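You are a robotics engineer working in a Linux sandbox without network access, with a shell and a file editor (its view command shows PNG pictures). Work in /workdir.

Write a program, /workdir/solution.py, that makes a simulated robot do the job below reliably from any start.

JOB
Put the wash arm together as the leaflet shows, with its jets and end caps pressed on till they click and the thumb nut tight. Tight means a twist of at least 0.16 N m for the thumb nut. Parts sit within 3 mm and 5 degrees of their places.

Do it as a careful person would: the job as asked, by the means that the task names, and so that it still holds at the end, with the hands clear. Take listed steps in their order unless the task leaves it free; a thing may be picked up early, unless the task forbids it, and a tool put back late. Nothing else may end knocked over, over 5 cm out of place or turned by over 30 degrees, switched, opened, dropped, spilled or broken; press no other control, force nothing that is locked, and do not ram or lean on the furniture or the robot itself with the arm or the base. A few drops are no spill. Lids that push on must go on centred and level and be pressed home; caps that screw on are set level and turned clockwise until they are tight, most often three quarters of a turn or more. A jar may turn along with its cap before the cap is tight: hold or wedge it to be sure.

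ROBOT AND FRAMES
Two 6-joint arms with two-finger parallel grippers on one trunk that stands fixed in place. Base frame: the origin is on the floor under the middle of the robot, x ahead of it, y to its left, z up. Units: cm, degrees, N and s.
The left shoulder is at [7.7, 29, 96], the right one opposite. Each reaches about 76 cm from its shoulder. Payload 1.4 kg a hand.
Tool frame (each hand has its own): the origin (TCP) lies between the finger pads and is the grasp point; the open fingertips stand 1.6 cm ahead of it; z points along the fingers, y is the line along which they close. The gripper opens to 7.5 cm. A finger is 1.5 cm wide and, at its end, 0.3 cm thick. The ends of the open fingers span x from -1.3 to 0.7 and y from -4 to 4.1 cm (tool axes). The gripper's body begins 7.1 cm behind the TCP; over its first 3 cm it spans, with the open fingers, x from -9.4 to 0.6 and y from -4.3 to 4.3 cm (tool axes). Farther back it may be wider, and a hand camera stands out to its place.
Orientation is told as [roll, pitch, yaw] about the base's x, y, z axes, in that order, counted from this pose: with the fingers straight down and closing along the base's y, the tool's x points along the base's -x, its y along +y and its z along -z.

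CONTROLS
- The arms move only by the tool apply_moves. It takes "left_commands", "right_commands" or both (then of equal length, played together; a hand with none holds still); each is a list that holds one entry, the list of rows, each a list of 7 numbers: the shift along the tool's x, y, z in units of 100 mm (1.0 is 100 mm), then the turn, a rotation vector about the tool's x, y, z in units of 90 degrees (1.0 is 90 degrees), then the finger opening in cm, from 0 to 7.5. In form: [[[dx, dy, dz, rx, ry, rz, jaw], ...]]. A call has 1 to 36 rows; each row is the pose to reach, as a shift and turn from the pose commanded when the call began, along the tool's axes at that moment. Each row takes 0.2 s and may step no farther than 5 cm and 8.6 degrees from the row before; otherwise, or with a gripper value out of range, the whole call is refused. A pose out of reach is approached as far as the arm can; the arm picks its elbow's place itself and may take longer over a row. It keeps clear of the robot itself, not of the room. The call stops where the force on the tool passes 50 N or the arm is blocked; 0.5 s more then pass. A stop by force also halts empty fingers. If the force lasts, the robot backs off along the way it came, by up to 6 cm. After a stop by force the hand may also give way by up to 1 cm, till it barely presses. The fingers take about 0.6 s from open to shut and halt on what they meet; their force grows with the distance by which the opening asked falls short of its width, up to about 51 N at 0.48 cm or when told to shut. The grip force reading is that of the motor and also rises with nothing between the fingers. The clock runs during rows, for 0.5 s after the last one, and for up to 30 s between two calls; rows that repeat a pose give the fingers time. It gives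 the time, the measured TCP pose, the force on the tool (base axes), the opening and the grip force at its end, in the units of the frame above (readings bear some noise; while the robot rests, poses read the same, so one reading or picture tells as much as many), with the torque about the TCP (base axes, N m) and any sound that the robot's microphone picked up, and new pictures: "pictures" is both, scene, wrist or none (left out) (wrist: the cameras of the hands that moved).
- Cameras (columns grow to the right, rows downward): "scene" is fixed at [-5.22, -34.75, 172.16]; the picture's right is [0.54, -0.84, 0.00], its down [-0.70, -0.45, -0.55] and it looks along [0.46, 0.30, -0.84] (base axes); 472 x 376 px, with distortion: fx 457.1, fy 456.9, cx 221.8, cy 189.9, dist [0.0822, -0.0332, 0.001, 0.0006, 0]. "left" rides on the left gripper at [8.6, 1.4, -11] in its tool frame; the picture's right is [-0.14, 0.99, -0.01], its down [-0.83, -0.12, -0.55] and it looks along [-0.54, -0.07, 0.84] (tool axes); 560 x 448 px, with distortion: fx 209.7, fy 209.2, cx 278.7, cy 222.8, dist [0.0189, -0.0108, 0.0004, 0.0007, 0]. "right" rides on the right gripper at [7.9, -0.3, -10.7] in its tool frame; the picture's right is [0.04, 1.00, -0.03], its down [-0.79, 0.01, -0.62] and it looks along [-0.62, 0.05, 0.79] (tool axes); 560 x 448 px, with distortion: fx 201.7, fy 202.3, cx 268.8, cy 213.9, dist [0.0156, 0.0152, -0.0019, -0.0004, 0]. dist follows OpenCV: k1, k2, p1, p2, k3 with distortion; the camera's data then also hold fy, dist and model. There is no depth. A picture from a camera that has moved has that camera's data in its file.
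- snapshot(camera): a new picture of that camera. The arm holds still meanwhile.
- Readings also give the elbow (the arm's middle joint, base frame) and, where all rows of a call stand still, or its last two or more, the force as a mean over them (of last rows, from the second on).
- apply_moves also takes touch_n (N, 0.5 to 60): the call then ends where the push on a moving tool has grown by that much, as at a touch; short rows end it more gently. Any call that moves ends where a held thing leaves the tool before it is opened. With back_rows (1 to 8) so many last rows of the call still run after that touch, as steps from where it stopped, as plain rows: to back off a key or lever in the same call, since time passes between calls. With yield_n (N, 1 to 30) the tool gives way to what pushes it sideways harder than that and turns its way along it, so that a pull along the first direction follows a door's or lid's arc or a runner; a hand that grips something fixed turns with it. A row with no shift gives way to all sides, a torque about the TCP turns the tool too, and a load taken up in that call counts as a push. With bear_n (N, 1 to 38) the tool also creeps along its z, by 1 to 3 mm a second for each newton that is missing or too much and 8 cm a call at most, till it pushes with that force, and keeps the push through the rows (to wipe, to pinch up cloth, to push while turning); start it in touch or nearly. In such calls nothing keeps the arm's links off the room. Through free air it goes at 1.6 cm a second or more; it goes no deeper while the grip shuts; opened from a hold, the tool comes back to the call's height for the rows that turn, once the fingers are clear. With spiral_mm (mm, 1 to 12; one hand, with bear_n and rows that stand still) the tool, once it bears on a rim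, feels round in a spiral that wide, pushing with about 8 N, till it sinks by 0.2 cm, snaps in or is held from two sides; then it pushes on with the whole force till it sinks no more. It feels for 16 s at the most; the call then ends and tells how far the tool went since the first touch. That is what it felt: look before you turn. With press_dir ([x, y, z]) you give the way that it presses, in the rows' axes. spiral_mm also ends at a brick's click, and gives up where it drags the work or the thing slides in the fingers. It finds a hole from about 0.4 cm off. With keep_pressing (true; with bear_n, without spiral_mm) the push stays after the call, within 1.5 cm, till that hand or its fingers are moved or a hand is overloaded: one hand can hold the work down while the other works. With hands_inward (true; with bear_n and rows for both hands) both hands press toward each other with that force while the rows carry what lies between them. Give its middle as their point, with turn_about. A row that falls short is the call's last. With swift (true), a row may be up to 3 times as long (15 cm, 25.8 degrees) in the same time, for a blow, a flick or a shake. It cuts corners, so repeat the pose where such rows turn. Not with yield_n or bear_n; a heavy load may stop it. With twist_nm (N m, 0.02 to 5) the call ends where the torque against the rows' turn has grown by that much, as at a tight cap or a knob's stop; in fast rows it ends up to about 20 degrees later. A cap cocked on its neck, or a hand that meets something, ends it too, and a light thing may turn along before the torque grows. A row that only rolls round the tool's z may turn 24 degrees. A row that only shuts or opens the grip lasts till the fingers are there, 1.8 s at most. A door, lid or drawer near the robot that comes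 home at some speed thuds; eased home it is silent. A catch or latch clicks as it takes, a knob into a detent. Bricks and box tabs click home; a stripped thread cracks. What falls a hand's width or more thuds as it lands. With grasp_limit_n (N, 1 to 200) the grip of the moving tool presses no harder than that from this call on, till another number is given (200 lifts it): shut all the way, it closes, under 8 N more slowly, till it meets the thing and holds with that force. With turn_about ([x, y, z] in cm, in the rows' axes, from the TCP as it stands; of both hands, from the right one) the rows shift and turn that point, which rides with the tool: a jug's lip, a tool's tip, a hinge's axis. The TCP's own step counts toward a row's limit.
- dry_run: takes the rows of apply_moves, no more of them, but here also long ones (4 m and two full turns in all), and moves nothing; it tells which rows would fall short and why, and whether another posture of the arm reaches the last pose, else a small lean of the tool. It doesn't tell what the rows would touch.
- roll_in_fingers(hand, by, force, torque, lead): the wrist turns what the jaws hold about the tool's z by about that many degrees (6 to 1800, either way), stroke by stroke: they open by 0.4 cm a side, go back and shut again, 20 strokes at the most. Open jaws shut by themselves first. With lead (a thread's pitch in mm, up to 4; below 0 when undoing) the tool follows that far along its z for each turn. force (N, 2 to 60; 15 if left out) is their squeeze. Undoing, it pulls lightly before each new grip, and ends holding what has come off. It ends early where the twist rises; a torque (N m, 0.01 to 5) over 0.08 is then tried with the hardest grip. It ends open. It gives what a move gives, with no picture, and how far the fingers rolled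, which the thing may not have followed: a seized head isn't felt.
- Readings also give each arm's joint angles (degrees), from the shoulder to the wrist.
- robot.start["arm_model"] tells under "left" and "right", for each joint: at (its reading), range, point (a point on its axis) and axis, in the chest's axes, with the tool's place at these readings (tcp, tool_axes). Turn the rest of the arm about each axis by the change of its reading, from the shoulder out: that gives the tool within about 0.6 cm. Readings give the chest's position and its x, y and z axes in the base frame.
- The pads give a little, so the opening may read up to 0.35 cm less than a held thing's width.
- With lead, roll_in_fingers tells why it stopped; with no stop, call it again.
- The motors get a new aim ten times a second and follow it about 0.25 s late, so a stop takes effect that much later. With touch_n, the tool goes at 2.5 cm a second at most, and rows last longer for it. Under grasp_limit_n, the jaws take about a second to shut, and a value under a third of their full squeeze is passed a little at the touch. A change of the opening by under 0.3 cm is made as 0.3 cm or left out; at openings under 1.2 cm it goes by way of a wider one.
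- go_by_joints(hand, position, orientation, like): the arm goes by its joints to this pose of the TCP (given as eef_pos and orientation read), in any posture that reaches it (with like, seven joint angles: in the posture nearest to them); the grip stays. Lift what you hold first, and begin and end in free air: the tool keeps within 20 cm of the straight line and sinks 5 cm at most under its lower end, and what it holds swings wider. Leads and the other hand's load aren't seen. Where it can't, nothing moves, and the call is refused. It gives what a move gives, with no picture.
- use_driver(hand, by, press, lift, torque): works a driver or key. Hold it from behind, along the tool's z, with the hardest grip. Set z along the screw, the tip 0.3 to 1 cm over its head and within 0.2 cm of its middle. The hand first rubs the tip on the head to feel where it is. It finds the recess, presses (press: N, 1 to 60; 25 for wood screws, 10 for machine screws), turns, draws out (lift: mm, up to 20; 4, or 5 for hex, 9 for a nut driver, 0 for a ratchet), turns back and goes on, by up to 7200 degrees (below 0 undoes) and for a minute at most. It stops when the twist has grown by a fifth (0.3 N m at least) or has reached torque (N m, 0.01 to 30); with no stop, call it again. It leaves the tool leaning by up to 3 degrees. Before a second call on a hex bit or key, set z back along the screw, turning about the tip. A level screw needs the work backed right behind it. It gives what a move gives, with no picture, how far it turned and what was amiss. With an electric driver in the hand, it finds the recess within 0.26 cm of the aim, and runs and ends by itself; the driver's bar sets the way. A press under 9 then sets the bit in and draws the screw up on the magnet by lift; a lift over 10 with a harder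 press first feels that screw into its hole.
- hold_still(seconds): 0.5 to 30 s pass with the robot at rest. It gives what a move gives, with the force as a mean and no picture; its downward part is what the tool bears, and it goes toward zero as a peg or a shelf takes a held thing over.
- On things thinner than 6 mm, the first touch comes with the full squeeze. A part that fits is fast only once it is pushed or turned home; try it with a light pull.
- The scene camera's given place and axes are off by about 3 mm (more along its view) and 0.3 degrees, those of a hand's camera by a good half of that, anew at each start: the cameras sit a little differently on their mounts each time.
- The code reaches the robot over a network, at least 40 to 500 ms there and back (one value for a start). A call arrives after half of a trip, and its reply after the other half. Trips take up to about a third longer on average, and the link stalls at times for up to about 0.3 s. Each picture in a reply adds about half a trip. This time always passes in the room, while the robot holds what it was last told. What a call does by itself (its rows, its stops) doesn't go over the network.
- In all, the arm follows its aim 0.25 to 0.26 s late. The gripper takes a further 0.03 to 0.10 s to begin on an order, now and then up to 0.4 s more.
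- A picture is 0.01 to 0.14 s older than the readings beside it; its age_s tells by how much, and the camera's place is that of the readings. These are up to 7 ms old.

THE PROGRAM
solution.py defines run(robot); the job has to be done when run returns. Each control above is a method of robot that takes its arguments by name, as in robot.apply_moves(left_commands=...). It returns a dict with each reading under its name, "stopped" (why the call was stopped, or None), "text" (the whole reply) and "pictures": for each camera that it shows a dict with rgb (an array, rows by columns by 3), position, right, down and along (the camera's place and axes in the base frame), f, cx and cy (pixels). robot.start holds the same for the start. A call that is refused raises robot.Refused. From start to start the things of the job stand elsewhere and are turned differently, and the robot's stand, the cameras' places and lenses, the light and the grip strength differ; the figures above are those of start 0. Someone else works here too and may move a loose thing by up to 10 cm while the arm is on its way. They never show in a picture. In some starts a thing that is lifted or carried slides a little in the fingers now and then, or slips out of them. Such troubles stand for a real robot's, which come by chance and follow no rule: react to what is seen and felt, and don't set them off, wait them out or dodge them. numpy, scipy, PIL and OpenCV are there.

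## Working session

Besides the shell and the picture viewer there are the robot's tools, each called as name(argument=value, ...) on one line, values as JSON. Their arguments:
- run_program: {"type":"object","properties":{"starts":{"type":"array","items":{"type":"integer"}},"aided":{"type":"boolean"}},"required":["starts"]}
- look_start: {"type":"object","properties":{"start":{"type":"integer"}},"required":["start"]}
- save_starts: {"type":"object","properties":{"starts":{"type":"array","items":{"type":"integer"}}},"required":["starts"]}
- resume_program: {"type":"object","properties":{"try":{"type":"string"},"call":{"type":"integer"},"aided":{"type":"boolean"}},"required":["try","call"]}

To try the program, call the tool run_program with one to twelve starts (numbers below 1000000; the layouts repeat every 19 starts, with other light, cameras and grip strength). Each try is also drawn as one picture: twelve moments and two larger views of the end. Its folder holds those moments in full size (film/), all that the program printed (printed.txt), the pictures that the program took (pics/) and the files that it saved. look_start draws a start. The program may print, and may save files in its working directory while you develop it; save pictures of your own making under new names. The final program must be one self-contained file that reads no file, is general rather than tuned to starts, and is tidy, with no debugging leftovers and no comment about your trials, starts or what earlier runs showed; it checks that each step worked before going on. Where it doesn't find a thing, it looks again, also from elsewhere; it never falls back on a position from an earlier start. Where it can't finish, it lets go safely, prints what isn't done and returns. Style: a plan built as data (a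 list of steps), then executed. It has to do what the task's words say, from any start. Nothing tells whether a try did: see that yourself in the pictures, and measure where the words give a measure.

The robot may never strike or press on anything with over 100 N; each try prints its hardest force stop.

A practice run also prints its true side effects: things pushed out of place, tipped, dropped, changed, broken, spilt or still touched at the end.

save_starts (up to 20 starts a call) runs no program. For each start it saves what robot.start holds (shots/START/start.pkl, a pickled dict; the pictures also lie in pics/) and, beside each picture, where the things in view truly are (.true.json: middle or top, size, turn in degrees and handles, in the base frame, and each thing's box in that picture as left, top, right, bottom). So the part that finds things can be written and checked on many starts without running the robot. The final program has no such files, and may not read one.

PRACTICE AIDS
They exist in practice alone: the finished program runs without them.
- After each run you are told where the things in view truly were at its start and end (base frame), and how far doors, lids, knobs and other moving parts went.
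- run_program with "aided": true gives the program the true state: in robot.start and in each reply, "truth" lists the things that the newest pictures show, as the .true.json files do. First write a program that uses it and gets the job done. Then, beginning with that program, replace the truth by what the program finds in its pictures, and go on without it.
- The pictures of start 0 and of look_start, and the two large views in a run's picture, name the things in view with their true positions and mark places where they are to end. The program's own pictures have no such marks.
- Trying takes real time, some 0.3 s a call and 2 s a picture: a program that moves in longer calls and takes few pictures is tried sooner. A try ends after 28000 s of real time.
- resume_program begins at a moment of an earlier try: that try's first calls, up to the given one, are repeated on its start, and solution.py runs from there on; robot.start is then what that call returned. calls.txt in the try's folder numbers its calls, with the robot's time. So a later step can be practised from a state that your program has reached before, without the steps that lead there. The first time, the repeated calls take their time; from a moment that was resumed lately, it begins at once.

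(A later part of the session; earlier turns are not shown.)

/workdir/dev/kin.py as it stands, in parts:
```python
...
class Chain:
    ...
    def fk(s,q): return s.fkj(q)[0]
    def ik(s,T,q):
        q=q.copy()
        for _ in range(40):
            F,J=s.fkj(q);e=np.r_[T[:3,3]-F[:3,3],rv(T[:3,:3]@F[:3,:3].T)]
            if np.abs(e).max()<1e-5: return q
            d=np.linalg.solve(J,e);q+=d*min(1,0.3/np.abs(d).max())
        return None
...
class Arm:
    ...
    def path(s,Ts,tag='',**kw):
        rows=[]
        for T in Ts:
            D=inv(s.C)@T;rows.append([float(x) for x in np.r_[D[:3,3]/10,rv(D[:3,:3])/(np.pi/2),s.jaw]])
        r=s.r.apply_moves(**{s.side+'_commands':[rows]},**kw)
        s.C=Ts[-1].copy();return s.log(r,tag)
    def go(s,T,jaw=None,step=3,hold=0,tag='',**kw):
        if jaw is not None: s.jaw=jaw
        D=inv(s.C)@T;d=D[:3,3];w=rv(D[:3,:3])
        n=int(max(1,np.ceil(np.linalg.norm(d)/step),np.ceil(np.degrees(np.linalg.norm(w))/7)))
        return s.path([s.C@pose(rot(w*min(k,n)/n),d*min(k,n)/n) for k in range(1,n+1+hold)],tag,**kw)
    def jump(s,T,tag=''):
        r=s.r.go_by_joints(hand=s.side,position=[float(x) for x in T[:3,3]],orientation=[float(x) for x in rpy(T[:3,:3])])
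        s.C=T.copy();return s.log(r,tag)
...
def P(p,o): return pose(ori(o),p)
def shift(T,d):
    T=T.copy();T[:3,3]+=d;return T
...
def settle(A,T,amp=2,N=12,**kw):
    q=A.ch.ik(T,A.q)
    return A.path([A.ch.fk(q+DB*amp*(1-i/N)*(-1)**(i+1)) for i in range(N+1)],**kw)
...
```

run_program(starts=[14], aided=true)

```text
start 14: the program crashed; ended at 211 s after 94 calls; force stops 0; side effects: wa blue4 is still touched; picture: runs/007_start14/film.png
truly, at the start (base frame, cm): wash arm middle [50.5, -0.6, 77.6], turned -78.0 degrees; bearing sleeve middle [51.0, 26.9, 74.7], turned 68.0 degrees; rinse arm middle [48.0, 35.3, 74.6], turned 118.0 degrees; thrust ring middle [58.9, -29.3, 74.3], turned -21.0 degrees; wash jet middle [42.4, -29.6, 74.6], turned 10.0 degrees; wash jet middle [40.0, -35.0, 74.6], turned -50.0 degrees; wash jet middle [41.4, -22.2, 74.6], turned 14.0 degrees; wash jet middle [53.6, -26.4, 74.6], turned 6.0 degrees; wash jet middle [52.0, -29.5, 74.6], turned -105.0 degrees; wash jet middle [56.3, -35.7, 74.6], turned 110.0 degrees; wide jet middle [46.7, -30.3, 74.6], turned 105.0 degrees; wide jet middle [50.5, -33.5, 74.6], turned 142.0 degrees; end cap middle [46.5, -24.6, 74.5], turned -47.0 degrees; end cap middle [43.0, 25.9, 74.5], turned -112.0 degrees; thumb nut middle [56.7, 34.0, 74.5], turned -127.0 degrees; rinse arm tray middle [49.0, 32.6, 73.9], turned -70.0 degrees
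truly, at the end (base frame, cm): wash arm middle [50.3, -0.7, 77.6], turned -78.0 degrees; bearing sleeve middle [51.0, 26.9, 74.7], turned 68.0 degrees; rinse arm middle [48.0, 35.3, 74.6], turned 118.0 degrees; thrust ring middle [58.9, -29.3, 74.3], turned -21.0 degrees; wash jet middle [53.0, -5.0, 75.9], turned 113.0 degrees; wash jet middle [51.8, -7.9, 76.0], turned -17.0 degrees; wash jet middle [56.8, -9.3, 74.2], turned -116.0 degrees; wash jet middle [52.8, -12.9, 76.0], turned 27.0 degrees; wash jet middle [51.0, -29.4, 83.2], turned -104.0 degrees; wash jet middle [56.3, -35.7, 74.6], turned 110.0 degrees; wide jet middle [46.7, -30.3, 74.6], turned 105.0 degrees; wide jet middle [50.5, -33.5, 74.6], turned 142.0 degrees; end cap middle [46.5, -24.6, 74.5], turned -47.0 degrees; end cap middle [43.0, 25.9, 74.5], turned -112.0 degrees; thumb nut middle [56.7, 34.0, 74.5], turned -127.0 degrees; jet tray middle [50.7, -29.2, 73.9], turned -96.0 degrees
86 -10.21  78.19] [-0.7, 0.0, 0.8] (array([0.32, 0.4 , 3.65]), 0) 
  F 4 [ 52.68 -10.29  77.85] [1.9, -0.1, 6.4] (array([0.22, 0.3 , 3.35]), 0) 
  F 8 [ 52.67 -10.28  77.74] [-2.2, 0.9, 7.8] (array([0.22, 0.3 , 3.35]), 1) 
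  F 14 [ 52.61 -10.32  77.62] [-2.0, -0.8, 13.6] (array([0.22, 0.3 , 3.35]), 1) 
  F 20 [ 52.61 -10.41  77.53] [-0.7, 0.2, 20.5] (array([0.22, 0.3 , 3.35]), 1) 
  F 26 [ 52.3  -10.39  77.26] [-2.1, 0.2, 26.0] (array([0.22, 0.3 , 3.35]), 1) 
  F 32 [ 52.11 -10.61  76.69] [0.1, 0.1, 29.7] (array([0.22, 0.3 , 3.35]), 1) 
 end [-0.68  2.5   2.65] 0 [50.4, -0.7, 77.6]
down t 159.2 p [ 53.35 -26.49  75.93] err [ 0.32 -0.07  0.72] dq [-0.09 -0.76 -0.32  0.39  0.07 -0.01] F [-1.3, -0.1, 0.4]  
1.47 52.8 [ 53.6 -26.4  74.6] {'name': 'wash jet', 'centre': [53.6, -26.3, 74.6], 'size': [1.6, 1.6, 1.7], 'yaw': 6.0, 'tilt': 0, 'foot_top_z': [73.7, 75.4]}
  e [ 0.287 -0.106  0.111] 1
  e [ 0.087 -0.006  0.211] 1
  e [ 0.087 -0.006  0.011] 1
  F 0 [ 53.28 -12.88  78.74] [0.5, 0.4, 1.4] (array([0.16, 0.21, 4.05]), 0) 
  F 4 [ 52.72 -13.13  77.4 ] [0.7, 0.6, 1.7] (array([-0.34, -0.09,  2.75]), 1) 
  F 8 [ 52.67 -13.13  77.29] [-0.2, -0.1, 6.3] (array([-0.34, -0.09,  2.75]), 1) 
  F 14 [ 52.62 -13.22  77.16] [-0.7, -1.2, 10.9] (array([-0.34, -0.09,  2.65]), 1) 
  F 20 [ 52.61 -13.28  76.98] [-0.1, -0.6, 17.3] (array([-0.34, -0.09,  2.65]), 1) heard: snap
  F 26 [ 52.43 -13.33  76.77] [-0.8, -0.2, 22.4] (array([-0.34, -0.09,  2.65]), 1) 
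  F 32 [ 52.11 -13.47  76.21] [-1.4, 0.1, 27.6] (array([-0.34, -0.09,  2.65]), 1) 
 end [-0.44 -0.09  2.65] 0 [50.3, -0.7, 77.6]
down t 207.6 p [ 51.78 -29.53  76.07] err [ 0.35 -0.03  0.86] dq [ 0.01 -0.93 -0.41  0.6   0.07 -0.09] F [-1.7, -0.5, 0.5]  
1.47 53.4 [ 52.  -29.5  74.6] {'name': 'wash jet', 'centre': [52.0, -29.4, 74.6], 'size': [1.6, 1.6, 1.7], 'yaw': -104.0, 'tilt': 0, 'foot_top_z': [73.7, 75.4]}
Traceback (most recent call last):
  File "solution.py", line 18, in run
    g=c+u*x*s+[0,0,(2.55+.85)*s+.8]+np.r_[off,0];T=aim(g,az=25)
                                                   ~~~^^^^^^^^^
  File "solution.py", line 9, in aim
    F=A.ch.fk(A.ch.ik(T,A.q)-dq);F[:3,3]=T[:3,3]-[.26,0,0];return F
              ~~~~~~~~~~~~~~^~~
TypeError: unsupported operand type(s) for -: 'NoneType' and 'float'
```

```bash
cd /workdir; head -42 runs/007*/printed.txt | cut -c1-220
```

```text
down t 9.4 p [ 42.16 -29.62  75.77] err [ 0.33 -0.02  0.56] dq [ 0.06 -0.74 -0.4   0.55  0.11 -0.03] F [-0.2, 0.3, 1.7]  
1.47 53.5 [ 42.4 -29.6  74.6] {'name': 'wash jet', 'centre': [42.4, -29.6, 74.6], 'size': [1.6, 1.6, 1.7], 'yaw': 10.0, 'tilt': 0, 'foot_top_z': [73.7, 75.4]}
  e [ 0.355 -0.081  0.011] 1
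  e [ 0.155 -0.081  0.011] 1
  e [-0.045  0.019  0.211] 1
  F 0 [51.75 -5.4  78.35] [-1.0, -0.8, 1.4] (array([0.34, 0.18, 3.75]), 0) 
  F 4 [51.61 -5.48 77.88] [-0.2, -1.6, 4.1] (array([0.24, 0.08, 3.35]), 0) 
  F 8 [51.59 -5.54 77.83] [-1.8, -0.4, 7.7] (array([0.24, 0.08, 3.35]), 0) 
  F 14 [51.53 -5.53 77.7 ] [1.6, 1.2, 16.4] (array([0.24, 0.08, 3.35]), 1) 
  F 20 [51.48 -5.6  77.58] [-0.3, 0.5, 20.4] (array([0.24, 0.08, 3.35]), 1) 
  F 26 [51.3  -5.75 77.31] [-1.3, -0.4, 24.9] (array([0.24, 0.08, 3.35]), 1) 
  F 32 [51.06 -5.92 76.69] [-1.0, 0.2, 30.0] (array([0.24, 0.08, 3.35]), 1) 
 end [1.74 0.38 2.55] 90 [50.5, -0.7, 77.6]
down t 59.9 p [ 39.78 -35.09  75.72] err [ 0.35 -0.14  0.51] dq [-0.09 -0.72 -0.4   0.5   0.04 -0.18] F [-1.1, 1.0, 1.5]  
1.47 52.9 [ 40.  -35.   74.6] {'name': 'wash jet', 'centre': [39.9, -35.1, 74.6], 'size': [1.6, 1.6, 1.7], 'yaw': -50.0, 'tilt': 0, 'foot_top_z': [73.7, 75.4]}
  e [ 0.516  0.111 -0.089] 1
  e [-0.184 -0.189  0.011] 1
  e [0.216 0.011 0.211] 1
  F 0 [52.23 -7.88 78.17] [0.7, 0.7, -0.2] (array([0.18, 0.19, 3.75]), 0) 
  F 4 [51.84 -8.13 77.15] [1.2, 0.8, 4.0] (array([-0.22, -0.01,  2.75]), 1) 
  F 8 [51.81 -8.14 77.08] [-0.2, -0.4, 7.2] (array([-0.22, -0.01,  2.75]), 1) 
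  F 14 [51.75 -8.18 76.95] [-0.4, 0.6, 13.9] (array([-0.22, -0.01,  2.75]), 1) 
  F 20 [51.71 -8.18 76.84] [-0.4, -0.5, 18.6] (array([-0.22, -0.01,  2.75]), 1) 
  F 26 [51.48 -8.29 76.49] [-1.1, 1.1, 23.2] (array([-0.12, -0.01,  2.65]), 1) heard: snap
  F 32 [51.23 -8.47 75.93] [0.0, -0.3, 29.1] (array([-0.12, -0.01,  2.65]), 1) 
 end [-0.12 -0.01  2.65] 0 [50.4, -0.7, 77.6]
down t 110.2 p [ 41.13 -22.18  75.7 ] err [0.29 0.09 0.49] dq [ 0.06 -0.68 -0.32  0.42  0.05  0.08] F [0.0, 0.0, 1.5]  
1.47 53.4 [ 41.4 -22.2  74.6] {'name': 'wash jet', 'centre': [41.4, -22.2, 74.6], 'size': [1.6, 1.6, 1.7], 'yaw': 14.0, 'tilt': 0, 'foot_top_z': [73.7, 75.4]}
  e [0.577 0.002 0.011] 1
  e [-0.123 -0.098 -0.089] 1
  e [0.077 0.002 0.211] 1
  F 0 [ 52.86 -10.21  78.19] [-0.7, 0.0, 0.8] (array([0.32, 0.4 , 3.65]), 0) 
  F 4 [ 52.68 -10.29  77.85] [1.9, -0.1, 6.4] (array([0.22, 0.3 , 3.35]), 0) 
  F 8 [ 52.67 -10.28  77.74] [-2.2, 0.9, 7.8] (array([0.22, 0.3 , 3.35]), 1) 
  F 14 [ 52.61 -10.32  77.62] [-2.0, -0.8, 13.6] (array([0.22, 0.3 , 3.35]), 1) 
  F 20 [ 52.61 -10.41  77.53] [-0.7, 0.2, 20.5] (array([0.22, 0.3 , 3.35]), 1) 
  F 26 [ 52.3  -10.39  77.26] [-2.1, 0.2, 26.0] (array([0.22, 0.3 , 3.35]), 1) 
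  F 32 [ 52.11 -10.61  76.69] [0.1, 0.1, 29.7] (array([0.22, 0.3 , 3.35]), 1) 
 end [-0.68  2.5   2.65] 0 [50.4, -0.7, 77.6]
down t 159.2 p [ 53.35 -26.49  75.93] err [ 0.32 -0.07  0.72] dq [-0.09 -0.76 -0.32  0.39  0.07 -0.01] F [-1.3, -0.1, 0.4]  
1.47 52.8 [ 53.6 -26.4  74.6] {'name': 'wash jet', 'centre': [53.6, -26.3, 74.6], 'size': [1.6, 1.6, 1.7], 'yaw': 6.0, 'tilt': 0, 'foot_top_z': [73.7, 75.4]}
  e [ 0.287 -0.106  0.111] 1
```

```bash
cd /workdir
cat > solution.py <<'EOF'
import sys;sys.path.insert(0,'/workdir/dev')
from kin import *
def run(robot):
    A=Arm(robot,'right');rng=np.random.default_rng(1)
    for p,lean in (([42,-30,81],12),([61,-30,81],20)):
        T=P(p,[0,-lean,15]);A.jump(shift(T,[0,0,3]));A.go(T);settle(A,T);q0=A.ch.ik(T,A.q);W=np.array([0,0,0,1,1,0.]);db=np.radians(.5)*W
        for mode in 'ABCDE':
            E=[]
            for k in range(10):
                q=q0+np.radians(rng.normal(0,.25,6))*W;a=A.q;sg=np.sign(q-a)
                rows=dict(A=[q+db*2.6*(1-i/8)*(-1)**i for i in range(9)],B=[q+sg*db,q],C=[q-db*4,q-db*4,q+db*.6,q+db*.6,q],D=[q-db*5,q-db*3.5,q-db*2,q-db*.6,q+db*.7,q+db*.7,q],E=[q+db*2*(1-i/20)*(-1)**i for i in range(15)]+[q])[mode]
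                A.path([A.ch.fk(x) for x in rows]);E.append(np.degrees(A.q-np.where(W>0,q,a)))
            print(lean,mode,np.mean(E,0).round(2)[3:5],np.std(E,0).round(2))
        E=[]
        for k in range(6):
            settle(A,T);a=A.q;A.path([A.ch.fk(q0+np.radians([0,v,0,0,0,0])) for v in (.5,.9,1.2,1.5,1.7)]);E.append(np.degrees(A.q-a))
        print(lean,'j1',np.mean(E,0).round(2),np.std(E,0).round(2))
EOF
```

```text
(no output)
```

run_program(starts=[7,13], aided=true)

```text
start 7: the program ran to its end; ended at 295 s after 130 calls; force stops 0; side effects: none; picture: runs/008_start7/film.png
truly, at the start (base frame, cm): wash arm middle [46.5, -2.1, 77.6], turned -107.0 degrees; bearing sleeve middle [39.5, -26.6, 74.7], turned 76.0 degrees; rinse arm middle [47.8, 33.2, 74.7], turned 89.0 degrees; thrust ring middle [39.1, 27.3, 74.3], turned -51.0 degrees; wash jet middle [35.9, -27.8, 74.6], turned 159.0 degrees; wash jet middle [35.5, -38.1, 74.6], turned -159.0 degrees; wash jet middle [40.5, -31.1, 74.6], turned -67.0 degrees; wash jet middle [45.5, -25.6, 74.6], turned 7.0 degrees; wash jet middle [45.8, -34.2, 74.6], turned 170.0 degrees; wash jet middle [47.7, -38.5, 74.6], turned -73.0 degrees; wide jet middle [36.1, -33.1, 74.6], turned -20.0 degrees; wide jet middle [51.9, -36.0, 74.6], turned -102.0 degrees; end cap middle [46.1, 23.9, 74.5], turned 14.0 degrees; end cap middle [51.0, -32.3, 74.5], turned -26.0 degrees; thumb nut middle [57.1, 25.0, 74.6], turned 0.0 degrees; jet tray middle [44.2, -31.8, 74.0], turned -91.0 degrees
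truly, at the end (base frame, cm): wash arm middle [46.5, -2.1, 77.6], turned -107.0 degrees; bearing sleeve middle [39.5, -26.6, 74.7], turned 76.0 degrees; rinse arm middle [47.8, 33.2, 74.7], turned 89.0 degrees; thrust ring middle [39.1, 27.3, 74.3], turned -51.0 degrees; wash jet middle [35.9, -27.8, 74.6], turned 159.0 degrees; wash jet middle [35.5, -38.1, 74.6], turned -159.0 degrees; wash jet middle [40.5, -31.1, 74.6], turned -67.0 degrees; wash jet middle [45.5, -25.6, 74.6], turned 7.0 degrees; wash jet middle [45.8, -34.2, 74.6], turned 170.0 degrees; wash jet middle [47.7, -38.5, 74.6], turned -73.0 degrees; wide jet middle [36.1, -33.1, 74.6], turned -20.0 degrees; wide jet middle [51.9, -36.0, 74.6], turned -102.0 degrees; end cap middle [46.1, 23.9, 74.5], turned 14.0 degrees; end cap middle [51.0, -32.3, 74.5], turned -26.0 degrees; thumb nut middle [57.1, 25.0, 74.6], turned 0.0 degrees; jet tray middle [44.2, -31.8, 74.0], turned -91.0 degrees
12 A [ 0.   -0.01] [0.07 0.02 0.03 0.13 0.11 0.06]
12 B [0.12 0.06] [0.07 0.01 0.03 0.1  0.12 0.02]
12 C [-0.14 -0.04] [0.06 0.01 0.02 0.2  0.13 0.06]
12 D [-0.09 -0.11] [0.04 0.04 0.02 0.2  0.08 0.08]
12 E [0.04 0.07] [0.07 0.02 0.02 0.12 0.08 0.06]
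12 j1 [-0.    0.93  0.01 -0.02 -0.03  0.02] [0.05 0.12 0.06 0.11 0.03 0.08]
20 A [ 0.07 -0.01] [0.11 0.04 0.69 0.25 0.09 0.04]
20 B [-0.08  0.03] [0.08 0.02 0.31 0.26 0.17 0.06]
20 C [-0.07 -0.15] [0.08 0.05 0.87 0.39 0.08 0.03]
20 D [-0.02 -0.17] [0.09 0.03 0.46 0.27 0.11 0.05]
20 E [0.16 0.  ] [0.07 0.07 0.7  0.31 0.1  0.04]
20 j1 [ 0.01  0.49  0.4  -0.42 -0.02 -0.01] [0.05 0.15 0.46 0.32 0.02 0.02]

start 13: the program ran to its end; ended at 289 s after 130 calls; force stops 0; side effects: none; picture: runs/008_start13/film.png
truly, at the start (base frame, cm): wash arm middle [54.1, 6.2, 78.7], turned -116.0 degrees; bearing sleeve middle [46.1, 38.6, 75.9], turned 74.0 degrees; rinse arm middle [56.6, 40.6, 75.8], turned 74.0 degrees; thrust ring middle [51.9, -19.5, 75.4], turned 102.0 degrees; wash jet middle [36.0, -16.2, 75.7], turned 150.0 degrees; wash jet middle [35.5, -30.3, 75.7], turned 40.0 degrees; wash jet middle [39.2, -23.5, 75.7], turned -10.0 degrees; wash jet middle [33.9, -21.4, 75.7], turned 66.0 degrees; wash jet middle [46.5, -27.1, 75.7], turned 169.0 degrees; wash jet middle [52.4, -29.4, 75.7], turned -81.0 degrees; wide jet middle [46.6, -18.3, 75.7], turned 51.0 degrees; wide jet middle [46.9, -23.1, 75.7], turned -147.0 degrees; end cap middle [39.6, -18.5, 75.6], turned -136.0 degrees; end cap middle [52.0, 34.2, 75.6], turned -134.0 degrees; thumb nut middle [58.7, 31.8, 75.7], turned -97.0 degrees; jet tray middle [44.2, -21.9, 75.1], turned -88.0 degrees
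truly, at the end (base frame, cm): wash arm middle [54.1, 6.2, 78.7], turned -116.0 degrees; bearing sleeve middle [46.1, 38.6, 75.9], turned 74.0 degrees; rinse arm middle [56.6, 40.6, 75.8], turned 74.0 degrees; thrust ring middle [51.9, -19.5, 75.4], turned 102.0 degrees; wash jet middle [36.0, -16.2, 75.7], turned 150.0 degrees; wash jet middle [35.5, -30.3, 75.7], turned 40.0 degrees; wash jet middle [39.2, -23.5, 75.7], turned -10.0 degrees; wash jet middle [33.9, -21.4, 75.7], turned 66.0 degrees; wash jet middle [46.5, -27.1, 75.7], turned 169.0 degrees; wash jet middle [52.4, -29.4, 75.7], turned -81.0 degrees; wide jet middle [46.6, -18.3, 75.7], turned 51.0 degrees; wide jet middle [46.9, -23.1, 75.7], turned -147.0 degrees; end cap middle [39.6, -18.5, 75.6], turned -136.0 degrees; end cap middle [52.0, 34.2, 75.6], turned -134.0 degrees; thumb nut middle [58.7, 31.8, 75.7], turned -97.0 degrees; jet tray middle [44.2, -21.9, 75.1], turned -88.0 degrees
12 A [-0. -0.] [0.06 0.02 0.02 0.15 0.09 0.02]
12 B [-0.07 -0.03] [0.11 0.02 0.01 0.1  0.13 0.01]
12 C [-0.09 -0.09] [0.04 0.03 0.01 0.17 0.12 0.05]
12 D [-0.04 -0.11] [0.08 0.03 0.03 0.12 0.11 0.05]
12 E [0.12 0.03] [0.05 0.03 0.04 0.1  0.07 0.03]
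12 j1 [ 0.02  0.85 -0.02 -0.04 -0.   -0.  ] [0.06 0.14 0.05 0.18 0.04 0.04]
20 A [0.08 0.05] [0.09 0.07 0.31 0.22 0.08 0.04]
20 B [-0.04 -0.01] [0.09 0.06 0.35 0.34 0.09 0.02]
20 C [ 0.04 -0.12] [0.06 0.07 0.33 0.24 0.08 0.03]
20 D [ 0.2  -0.14] [0.08 0.08 0.41 0.3  0.12 0.04]
20 E [ 0.05 -0.01] [0.05 0.07 0.38 0.21 0.07 0.03]
20 j1 [-0.04  0.57  0.13 -0.23  0.01 -0.01] [0.04 0.18 0.54 0.54 0.05 0.03]
```

```bash
cd /workdir && ls -la . dev runs
```

```text
.:
total 44
drwxr-xr-x  8 agent agent 4096 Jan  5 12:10 .
drwxr-xr-x 22 root  root  4096 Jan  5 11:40 ..
drwxr-xr-x  3 agent agent 4096 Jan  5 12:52 dev
-rw-r--r--  1 agent agent 1811 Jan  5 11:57 leaf.py
drwxr-xr-x  2 agent agent 4096 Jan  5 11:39 pics
drwxr-xr-x 11 agent agent 4096 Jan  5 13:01 runs
drwxr-xr-x 22 agent agent 4096 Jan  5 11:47 shots
-rw-r--r--  1 agent agent 1130 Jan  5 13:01 solution.py
drwxr-xr-x  3 agent agent 4096 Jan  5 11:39 start0
drwxr-xr-x  2 agent agent 4096 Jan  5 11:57 v

dev:
total 72
drwxr-xr-x 3 agent agent 4096 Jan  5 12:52 .
drwxr-xr-x 8 agent agent 4096 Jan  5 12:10 ..
drwxr-xr-x 2 agent agent 4096 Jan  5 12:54 __pycache__
-rw-r--r-- 1 agent agent  571 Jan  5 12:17 a1.py
-rw-r--r-- 1 agent agent  365 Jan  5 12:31 a2.py
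-rw-r--r-- 1 agent agent 1673 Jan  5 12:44 a3.py
-rw-r--r-- 1 agent agent 1334 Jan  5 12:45 a4.py
-rw-r--r-- 1 agent agent 2144 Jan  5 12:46 a5.py
-rw-r--r-- 1 agent agent 1344 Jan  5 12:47 a6.py
-rw-r--r-- 1 agent agent 1499 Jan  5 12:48 a7.py
-rw-r--r-- 1 agent agent 1831 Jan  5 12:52 a8.py
-rw-r--r-- 1 agent agent 1633 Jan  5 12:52 a9.py
-rw-r--r-- 1 agent agent 4449 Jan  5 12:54 kin.py
-rw-r--r-- 1 agent agent 1568 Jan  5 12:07 plot.py
-rw-r--r-- 1 agent agent 4719 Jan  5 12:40 sfm.py
-rw-r--r-- 1 agent agent 3614 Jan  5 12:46 vis.py

runs:
total 44
drwxr-xr-x 11 agent agent 4096 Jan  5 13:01 .
drwxr-xr-x  8 agent agent 4096 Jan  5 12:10 ..
drwxr-xr-x  4 agent agent 4096 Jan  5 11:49 002_start0
drwxr-xr-x  4 agent agent 4096 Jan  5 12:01 003_start0
drwxr-xr-x  4 agent agent 4096 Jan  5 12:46 005_start11
drwxr-xr-x  4 agent agent 4096 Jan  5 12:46 005_start14
drwxr-xr-x  4 agent agent 4096 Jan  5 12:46 005_start7
drwxr-xr-x  4 agent agent 4096 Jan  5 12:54 006_start14
drwxr-xr-x  4 agent agent 4096 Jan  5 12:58 007_start14
drwxr-xr-x  4 agent agent 4096 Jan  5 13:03 008_start13
drwxr-xr-x  4 agent agent 4096 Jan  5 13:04 008_start7
```

```bash
cd /workdir && cat dev/kin.py dev/vis.py dev/plot.py && cat solution.py
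```

```text
import numpy as np, pickle
from scipy.spatial.transform import Rotation as Rot
R0=np.diag([-1.,1,-1])
def ori(o): return Rot.from_euler('xyz',o,degrees=True).as_matrix()@R0
def rpy(R): return Rot.from_matrix(R@R0).as_euler('xyz',degrees=True)
def rot(v):
    v=np.asarray(v,float);a=np.linalg.norm(v)
    if a<1e-12: return np.eye(3)
    x,y,z=v/a;K=np.array([[0,-z,y],[z,0,-x],[-y,x,0]])
    return np.eye(3)+np.sin(a)*K+(1-np.cos(a))*K@K
def rv(R): return Rot.from_matrix(R).as_rotvec()
def pose(R=None,p=(0,0,0)):
    T=np.eye(4)
    if R is not None: T[:3,:3]=R
    T[:3,3]=p;return T
inv=np.linalg.inv
USE=[0,1,3,4,5,6]
class Chain:
    def __init__(s,start,side):
        m=start['arm_model'][side];c=np.array(start['chest position'])
        s.at=np.radians(m['at'])[USE];s.lim=np.radians(m['range'])[USE]
        s.pt=np.array(m['point'])[USE]+c;s.ax=np.array(m['axis'])[USE];s.ax/=np.linalg.norm(s.ax,axis=1)[:,None]
        s.T0=pose(Rot.from_matrix(np.array(m['tool_axes']).T).as_matrix(),m['tcp']+c)
    def fkj(s,q):
        T=np.eye(4);A=[];P=[]
        for a,p,d in zip(s.ax,s.pt,q-s.at):
            A.append(T[:3,:3]@a);P.append(T[:3,:3]@p+T[:3,3])
            R=rot(a*d);T=T@pose(R,p-R@p)
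        T=T@s.T0;A=np.array(A)
        return T,np.vstack([np.cross(A,T[:3,3]-np.array(P)).T,A.T])
    def fk(s,q): return s.fkj(q)[0]
    def ik(s,T,q):
        q=q.copy()
        for _ in range(40):
            F,J=s.fkj(q);e=np.r_[T[:3,3]-F[:3,3],rv(T[:3,:3]@F[:3,:3].T)]
            if np.abs(e).max()<1e-5: return q
            d=np.linalg.solve(J,e);q+=d*min(1,0.3/np.abs(d).max())
        return None
def readT(r,side): return pose(ori(r[side+'_orientation']),r[side+'_eef_pos'])
def readq(r,side,ch):
    q0=np.radians(r[side+'_joint angles'])[USE];T=readT(r,side)
    F,J=ch.fkj(q0);e=np.r_[T[:3,3]-F[:3,3],rv(T[:3,:3]@F[:3,:3].T)]
    w=np.r_[[1/0.01]*3,[1/0.0005]*3]
    return q0+np.linalg.lstsq(np.vstack([J*w[:,None],np.eye(6)/0.0005]),np.r_[e*w,np.zeros(6)],rcond=None)[0]
LOG=[]
class Arm:
    def __init__(s,robot,side,start=None):
        s.r=robot;s.side=side;st=robot.start;s.ch=Chain(start or st,side)
        s.C=readT(st,side);s.jaw=7.5;s.last=st
    @property
    def T(s): return readT(s.last,s.side)
    @property
    def q(s): return readq(s.last,s.side,s.ch)
    def log(s,r,tag):
        s.last=r;LOG.append(dict(side=s.side,C=s.C.copy(),r=r,tag=tag));return r
    def path(s,Ts,tag='',**kw):
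        rows=[]
        for T in Ts:
            D=inv(s.C)@T;rows.append([float(x) for x in np.r_[D[:3,3]/10,rv(D[:3,:3])/(np.pi/2),s.jaw]])
        r=s.r.apply_moves(**{s.side+'_commands':[rows]},**kw)
        s.C=Ts[-1].copy();return s.log(r,tag)
    def go(s,T,jaw=None,step=3,hold=0,tag='',**kw):
        if jaw is not None: s.jaw=jaw
        D=inv(s.C)@T;d=D[:3,3];w=rv(D[:3,:3])
        n=int(max(1,np.ceil(np.linalg.norm(d)/step),np.ceil(np.degrees(np.linalg.norm(w))/7)))
        return s.path([s.C@pose(rot(w*min(k,n)/n),d*min(k,n)/n) for k in range(1,n+1+hold)],tag,**kw)
    def jump(s,T,tag=''):
        r=s.r.go_by_joints(hand=s.side,position=[float(x) for x in T[:3,3]],orientation=[float(x) for x in rpy(T[:3,:3])])
        s.C=T.copy();return s.log(r,tag)
    def show(s,note=''):
        r=s.last;T=s.T;qc=s.ch.ik(s.C,s.q)
        print(note,'t',r['t'],'p',T[:3,3].round(2),'err',(T[:3,3]-s.C[:3,3]).round(2),'dq',None if qc is None else np.degrees(s.q-qc).round(2),'F',r[s.side+'_force'],r['stopped'] or '',extra(r))
KNOWN=('eef_pos','orientation','force','moment','width','joint angles','elbow','chest','joints allow')
def extra(r): return ' | '.join(l for l in r['text'].split('\n')[1:] if not any(k in l.split(':')[0] for k in KNOWN))
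def P(p,o): return pose(ori(o),p)
def shift(T,d):
    T=T.copy();T[:3,3]+=d;return T
def save(robot): pickle.dump((robot.start,LOG),open('log.pkl','wb'))
np.set_printoptions(suppress=True,linewidth=200,precision=3)
KP=np.array([80,80,80,10,10,10.]);DB=np.radians([.4,1.1,-.8,.7,.7,.7])
def settle(A,T,amp=2,N=12,**kw):
    q=A.ch.ik(T,A.q)
    return A.path([A.ch.fk(q+DB*amp*(1-i/N)*(-1)**(i+1)) for i in range(N+1)],**kw)
def pushq(A,T,F,M=(0,0,0)):
    q=A.ch.ik(T,A.q);J=A.ch.fkj(q)[1]
    return A.ch.fk(q+(J[:3].T@np.array(F,float)/100+J[3:].T@np.array(M,float))/KP)
def thing(r,name,near=None):
    c=[t for t in r['truth'] if t['name']==name]
    return min(c,key=lambda t:0 if near is None else np.linalg.norm(np.array(t['centre'])-near)) if c else None
import cv2
from kin import *
class Cam:
    def __init__(s,p):
        s.rgb=p['rgb'];s.f=np.array([p['f'],p.get('fy',p['f'])]);s.c=np.array([p['cx'],p['cy']]);s.dist=np.array(p.get('dist',np.zeros(5)),float)
        s.T=pose(Rot.from_matrix(np.c_[p['right'],p['down'],p['along']]).as_matrix(),p['position']);s.T0=s.T.copy()
    def project(s,X,T=None):
        T=s.T if T is None else T
        d=(np.asarray(X,float)-T[:3,3])@T[:3,:3];z=np.maximum(d[...,2],.1)
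        x=np.clip(d[...,0]/z,-3,3);y=np.clip(d[...,1]/z,-3,3);r=np.minimum(x*x+y*y,3.5);k1,k2,p1,p2,k3=s.dist
        g=1+r*(k1+r*(k2+r*k3))
        return np.stack([x*g+2*p1*x*y+p2*(r+2*x*x),y*g+p1*(r+2*y*y)+2*p2*x*y],-1)*s.f+s.c
    def ray(s,uv):
        uv=np.asarray(uv,float)
        n=cv2.undistortPointsIter(((uv.reshape(-1,1,2)-s.c)/s.f),np.eye(3),s.dist,None,None,(3,30,1e-8)).reshape(uv.shape)
        d=np.concatenate([n,np.ones(uv.shape[:-1]+(1,))],-1);return d/np.linalg.norm(d,axis=-1,keepdims=True)
def sample(img,uv): return cv2.remap(img,uv.astype(np.float32),None,cv2.INTER_LINEAR,borderMode=cv2.BORDER_REPLICATE)
SH={'wash jet':([(.75,0),(.8,.05),(.8,1.2),(.5,1.7)],.15),'wide jet':([(.75,0),(.8,.05),(.8,1.2),(.5,1.7)],.27),
'end cap':([(1.1,0),(1.15,.05),(1.15,1.4),(1.05,1.5)],0),'bearing sleeve':([(1.15,0),(1.2,.05),(1.2,1.95),(1.15,2)],.65),
'thrust ring':([(1.2,0),(1.25,.05),(1.25,1.05),(1.2,1.1)],.65),'thumb nut':([(1.45,.6),(1.5,.65),(1.5,1.5),(1.4,1.6)],.42)}
ANG=np.linspace(0,2*np.pi,48,endpoint=False);CIRC=np.c_[np.cos(ANG),np.sin(ANG),0*ANG]
def resample(uv,n):
    h=cv2.convexHull(uv.astype(np.float32))[:,0].astype(float);h=np.vstack([h,h[:1]])
    t=np.r_[0,np.cumsum(np.linalg.norm(np.diff(h,axis=0),axis=1))];k=np.linspace(0,t[-1],n,endpoint=False)
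    p=np.c_[np.interp(k,t,h[:,0]),np.interp(k,t,h[:,1])];d=np.roll(p,-1,0)-np.roll(p,1,0);d/=np.linalg.norm(d,axis=1)[:,None]+1e-9
    return p,np.c_[d[:,1],-d[:,0]]
def outline(cam,prof,foot,s,n=48): return resample(cam.project(np.vstack([foot+s*(CIRC*r+[0,0,z]) for r,z in prof])),n)
def chan(cam,kind):
    a=cam.rgb.astype(np.float32);g=a.reshape(-1,3)[::7];g=g[(g.min(1)>70)&(g.max(1)<245)];w=np.median(g/g.mean(1,keepdims=True),0);a=a/w
    v={'wash jet':[-.7,-.3,1],'wide jet':[1,-.5,-.5],'thrust ring':[0,1,-1],'thumb nut':[.5,.5,-1]}.get(kind,[-.33,-.33,-.33])
    return (a@np.float32(v)).astype(np.float32)
def edge(img,p,n,reach):
    t=np.arange(-reach-1,reach+1.01,.25);pr=sample(img,p[:,None]+n[:,None]*t[None,:,None]);g=pr[:,:-6]-pr[:,6:];t=t[3:-3]
    k=(g*np.exp(-.5*(t/reach)**2)).argmax(1);top=g[np.arange(len(k)),k]
    w=np.maximum(g-.6*top[:,None],0)*(np.abs(t-t[k][:,None])<1.6)+1e-9
    return (w*t).sum(1)/w.sum(1),np.maximum(top,0)
def lock(img,p,n,c,R):
    g=np.arange(-R,R+.1,1. if R>4 else .5);D=np.stack(np.meshgrid(g,g),-1).reshape(-1,1,2)
    d=sample(img,p+D-n)-sample(img,p+D+n);sc=(np.sign(d)*np.sqrt(np.abs(d))).mean(1);k=(sc*(1-.2*(D[:,0]**2).sum(1)/R**2)).argmax()
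    x=np.r_[D[k,0],0];J=np.c_[n,np.ones(len(n))]
    for reach in(2,1.5,1.5):
        e,w=edge(img,p+x[:2]+n*x[2],n,reach);w=np.minimum(w/(np.median(w)+1e-6),1)/(1+(e/.5)**2)
        x+=np.linalg.solve(J.T@(J*w[:,None])+.1*np.eye(3),J.T@(w*e))
    return c+x[:2],x[2],sc[k],w.mean()
def tri(Ps,Ds):
    Ps,Ds=np.array(Ps),np.array(Ds);A=np.eye(3)-Ds[:,:,None]*Ds[:,None,:];w=np.ones(len(Ps))
    for it in range(15):
        X=np.linalg.solve((A*w[:,None,None]).sum(0),np.einsum('n,nij,nj->i',w,A,Ps));r=np.linalg.norm(X-Ps,axis=1)
        e=np.linalg.norm(np.einsum('nij,nj->ni',A,X-Ps),axis=1)/r*230;w=1/r**2/(1+(e/max(.5,8*.6**it))**2)
    return X,e
import cv2,numpy as np
COL=[(200,0,0),(0,140,0),(0,0,220),(0,150,200),(180,0,180),(150,150,0),(0,0,0),(120,120,120)]
def plot(ys,xs=None,title='',w=600,h=330,line=True):
    im=np.full((h,w,3),255,np.uint8);ys=[np.asarray(y,float) for y in ys]
    xs=[np.arange(len(y)) for y in ys] if xs is None else [np.asarray(x,float) for x in xs]
    x0,x1=min(x.min() for x in xs),max(x.max() for x in xs);y0,y1=min(y.min() for y in ys),max(y.max() for y in ys)
    X=lambda x:(45+(x-x0)/(x1-x0+1e-9)*(w-55));Y=lambda y:(h-20-(y-y0)/(y1-y0+1e-9)*(h-40))
    def ticks(a,b):
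        s=10**np.floor(np.log10((b-a+1e-9)/4));s*=[m for m in (1,2,5,10) if (b-a)/(s*m)<9][0]
        return np.arange(np.ceil(a/s),np.floor(b/s)+1)*s
    for t in ticks(y0,y1): cv2.line(im,(45,int(Y(t))),(w,int(Y(t))),(225,)*3);cv2.putText(im,f'{t:.4g}',(2,int(Y(t))+4),0,.38,(0,0,0))
    for t in ticks(x0,x1): cv2.line(im,(int(X(t)),15),(int(X(t)),h-20),(225,)*3);cv2.putText(im,f'{t:.4g}',(int(X(t))-8,h-6),0,.38,(0,0,0))
    for k,(x,y) in enumerate(zip(xs,ys)):
        p=np.c_[X(x),Y(y)].astype(np.int32)
        if line: cv2.polylines(im,[p],False,COL[k%8],1,cv2.LINE_AA)
        for a in p: cv2.circle(im,tuple(map(int,a)),2,COL[k%8],-1)
    cv2.putText(im,title,(50,12),0,.45,(0,0,0));return im
def grid(ims,n,fn='/workdir/v/a.png'):
    h=max(i.shape[0] for i in ims);w=max(i.shape[1] for i in ims)
    ims=[cv2.copyMakeBorder(i,0,h-i.shape[0],0,w-i.shape[1],0) for i in ims]
    ims=ims+[ims[0]*0]*(-len(ims)%n);cv2.imwrite(fn,np.vstack([np.hstack(ims[i:i+n]) for i in range(0,len(ims),n)]))
import sys;sys.path.insert(0,'/workdir/dev')
from kin import *
def run(robot):
    A=Arm(robot,'right');rng=np.random.default_rng(1)
    for p,lean in (([42,-30,81],12),([61,-30,81],20)):
        T=P(p,[0,-lean,15]);A.jump(shift(T,[0,0,3]));A.go(T);settle(A,T);q0=A.ch.ik(T,A.q);W=np.array([0,0,0,1,1,0.]);db=np.radians(.5)*W
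        for mode in 'ABCDE':
            E=[]
            for k in range(10):
                q=q0+np.radians(rng.normal(0,.25,6))*W;a=A.q;sg=np.sign(q-a)
                rows=dict(A=[q+db*2.6*(1-i/8)*(-1)**i for i in range(9)],B=[q+sg*db,q],C=[q-db*4,q-db*4,q+db*.6,q+db*.6,q],D=[q-db*5,q-db*3.5,q-db*2,q-db*.6,q+db*.7,q+db*.7,q],E=[q+db*2*(1-i/20)*(-1)**i for i in range(15)]+[q])[mode]
                A.path([A.ch.fk(x) for x in rows]);E.append(np.degrees(A.q-np.where(W>0,q,a)))
            print(lean,mode,np.mean(E,0).round(2)[3:5],np.std(E,0).round(2))
        E=[]
        for k in range(6):
            settle(A,T);a=A.q;A.path([A.ch.fk(q0+np.radians([0,v,0,0,0,0])) for v in (.5,.9,1.2,1.5,1.7)]);E.append(np.degrees(A.q-a))
        print(lean,'j1',np.mean(E,0).round(2),np.std(E,0).round(2))
```

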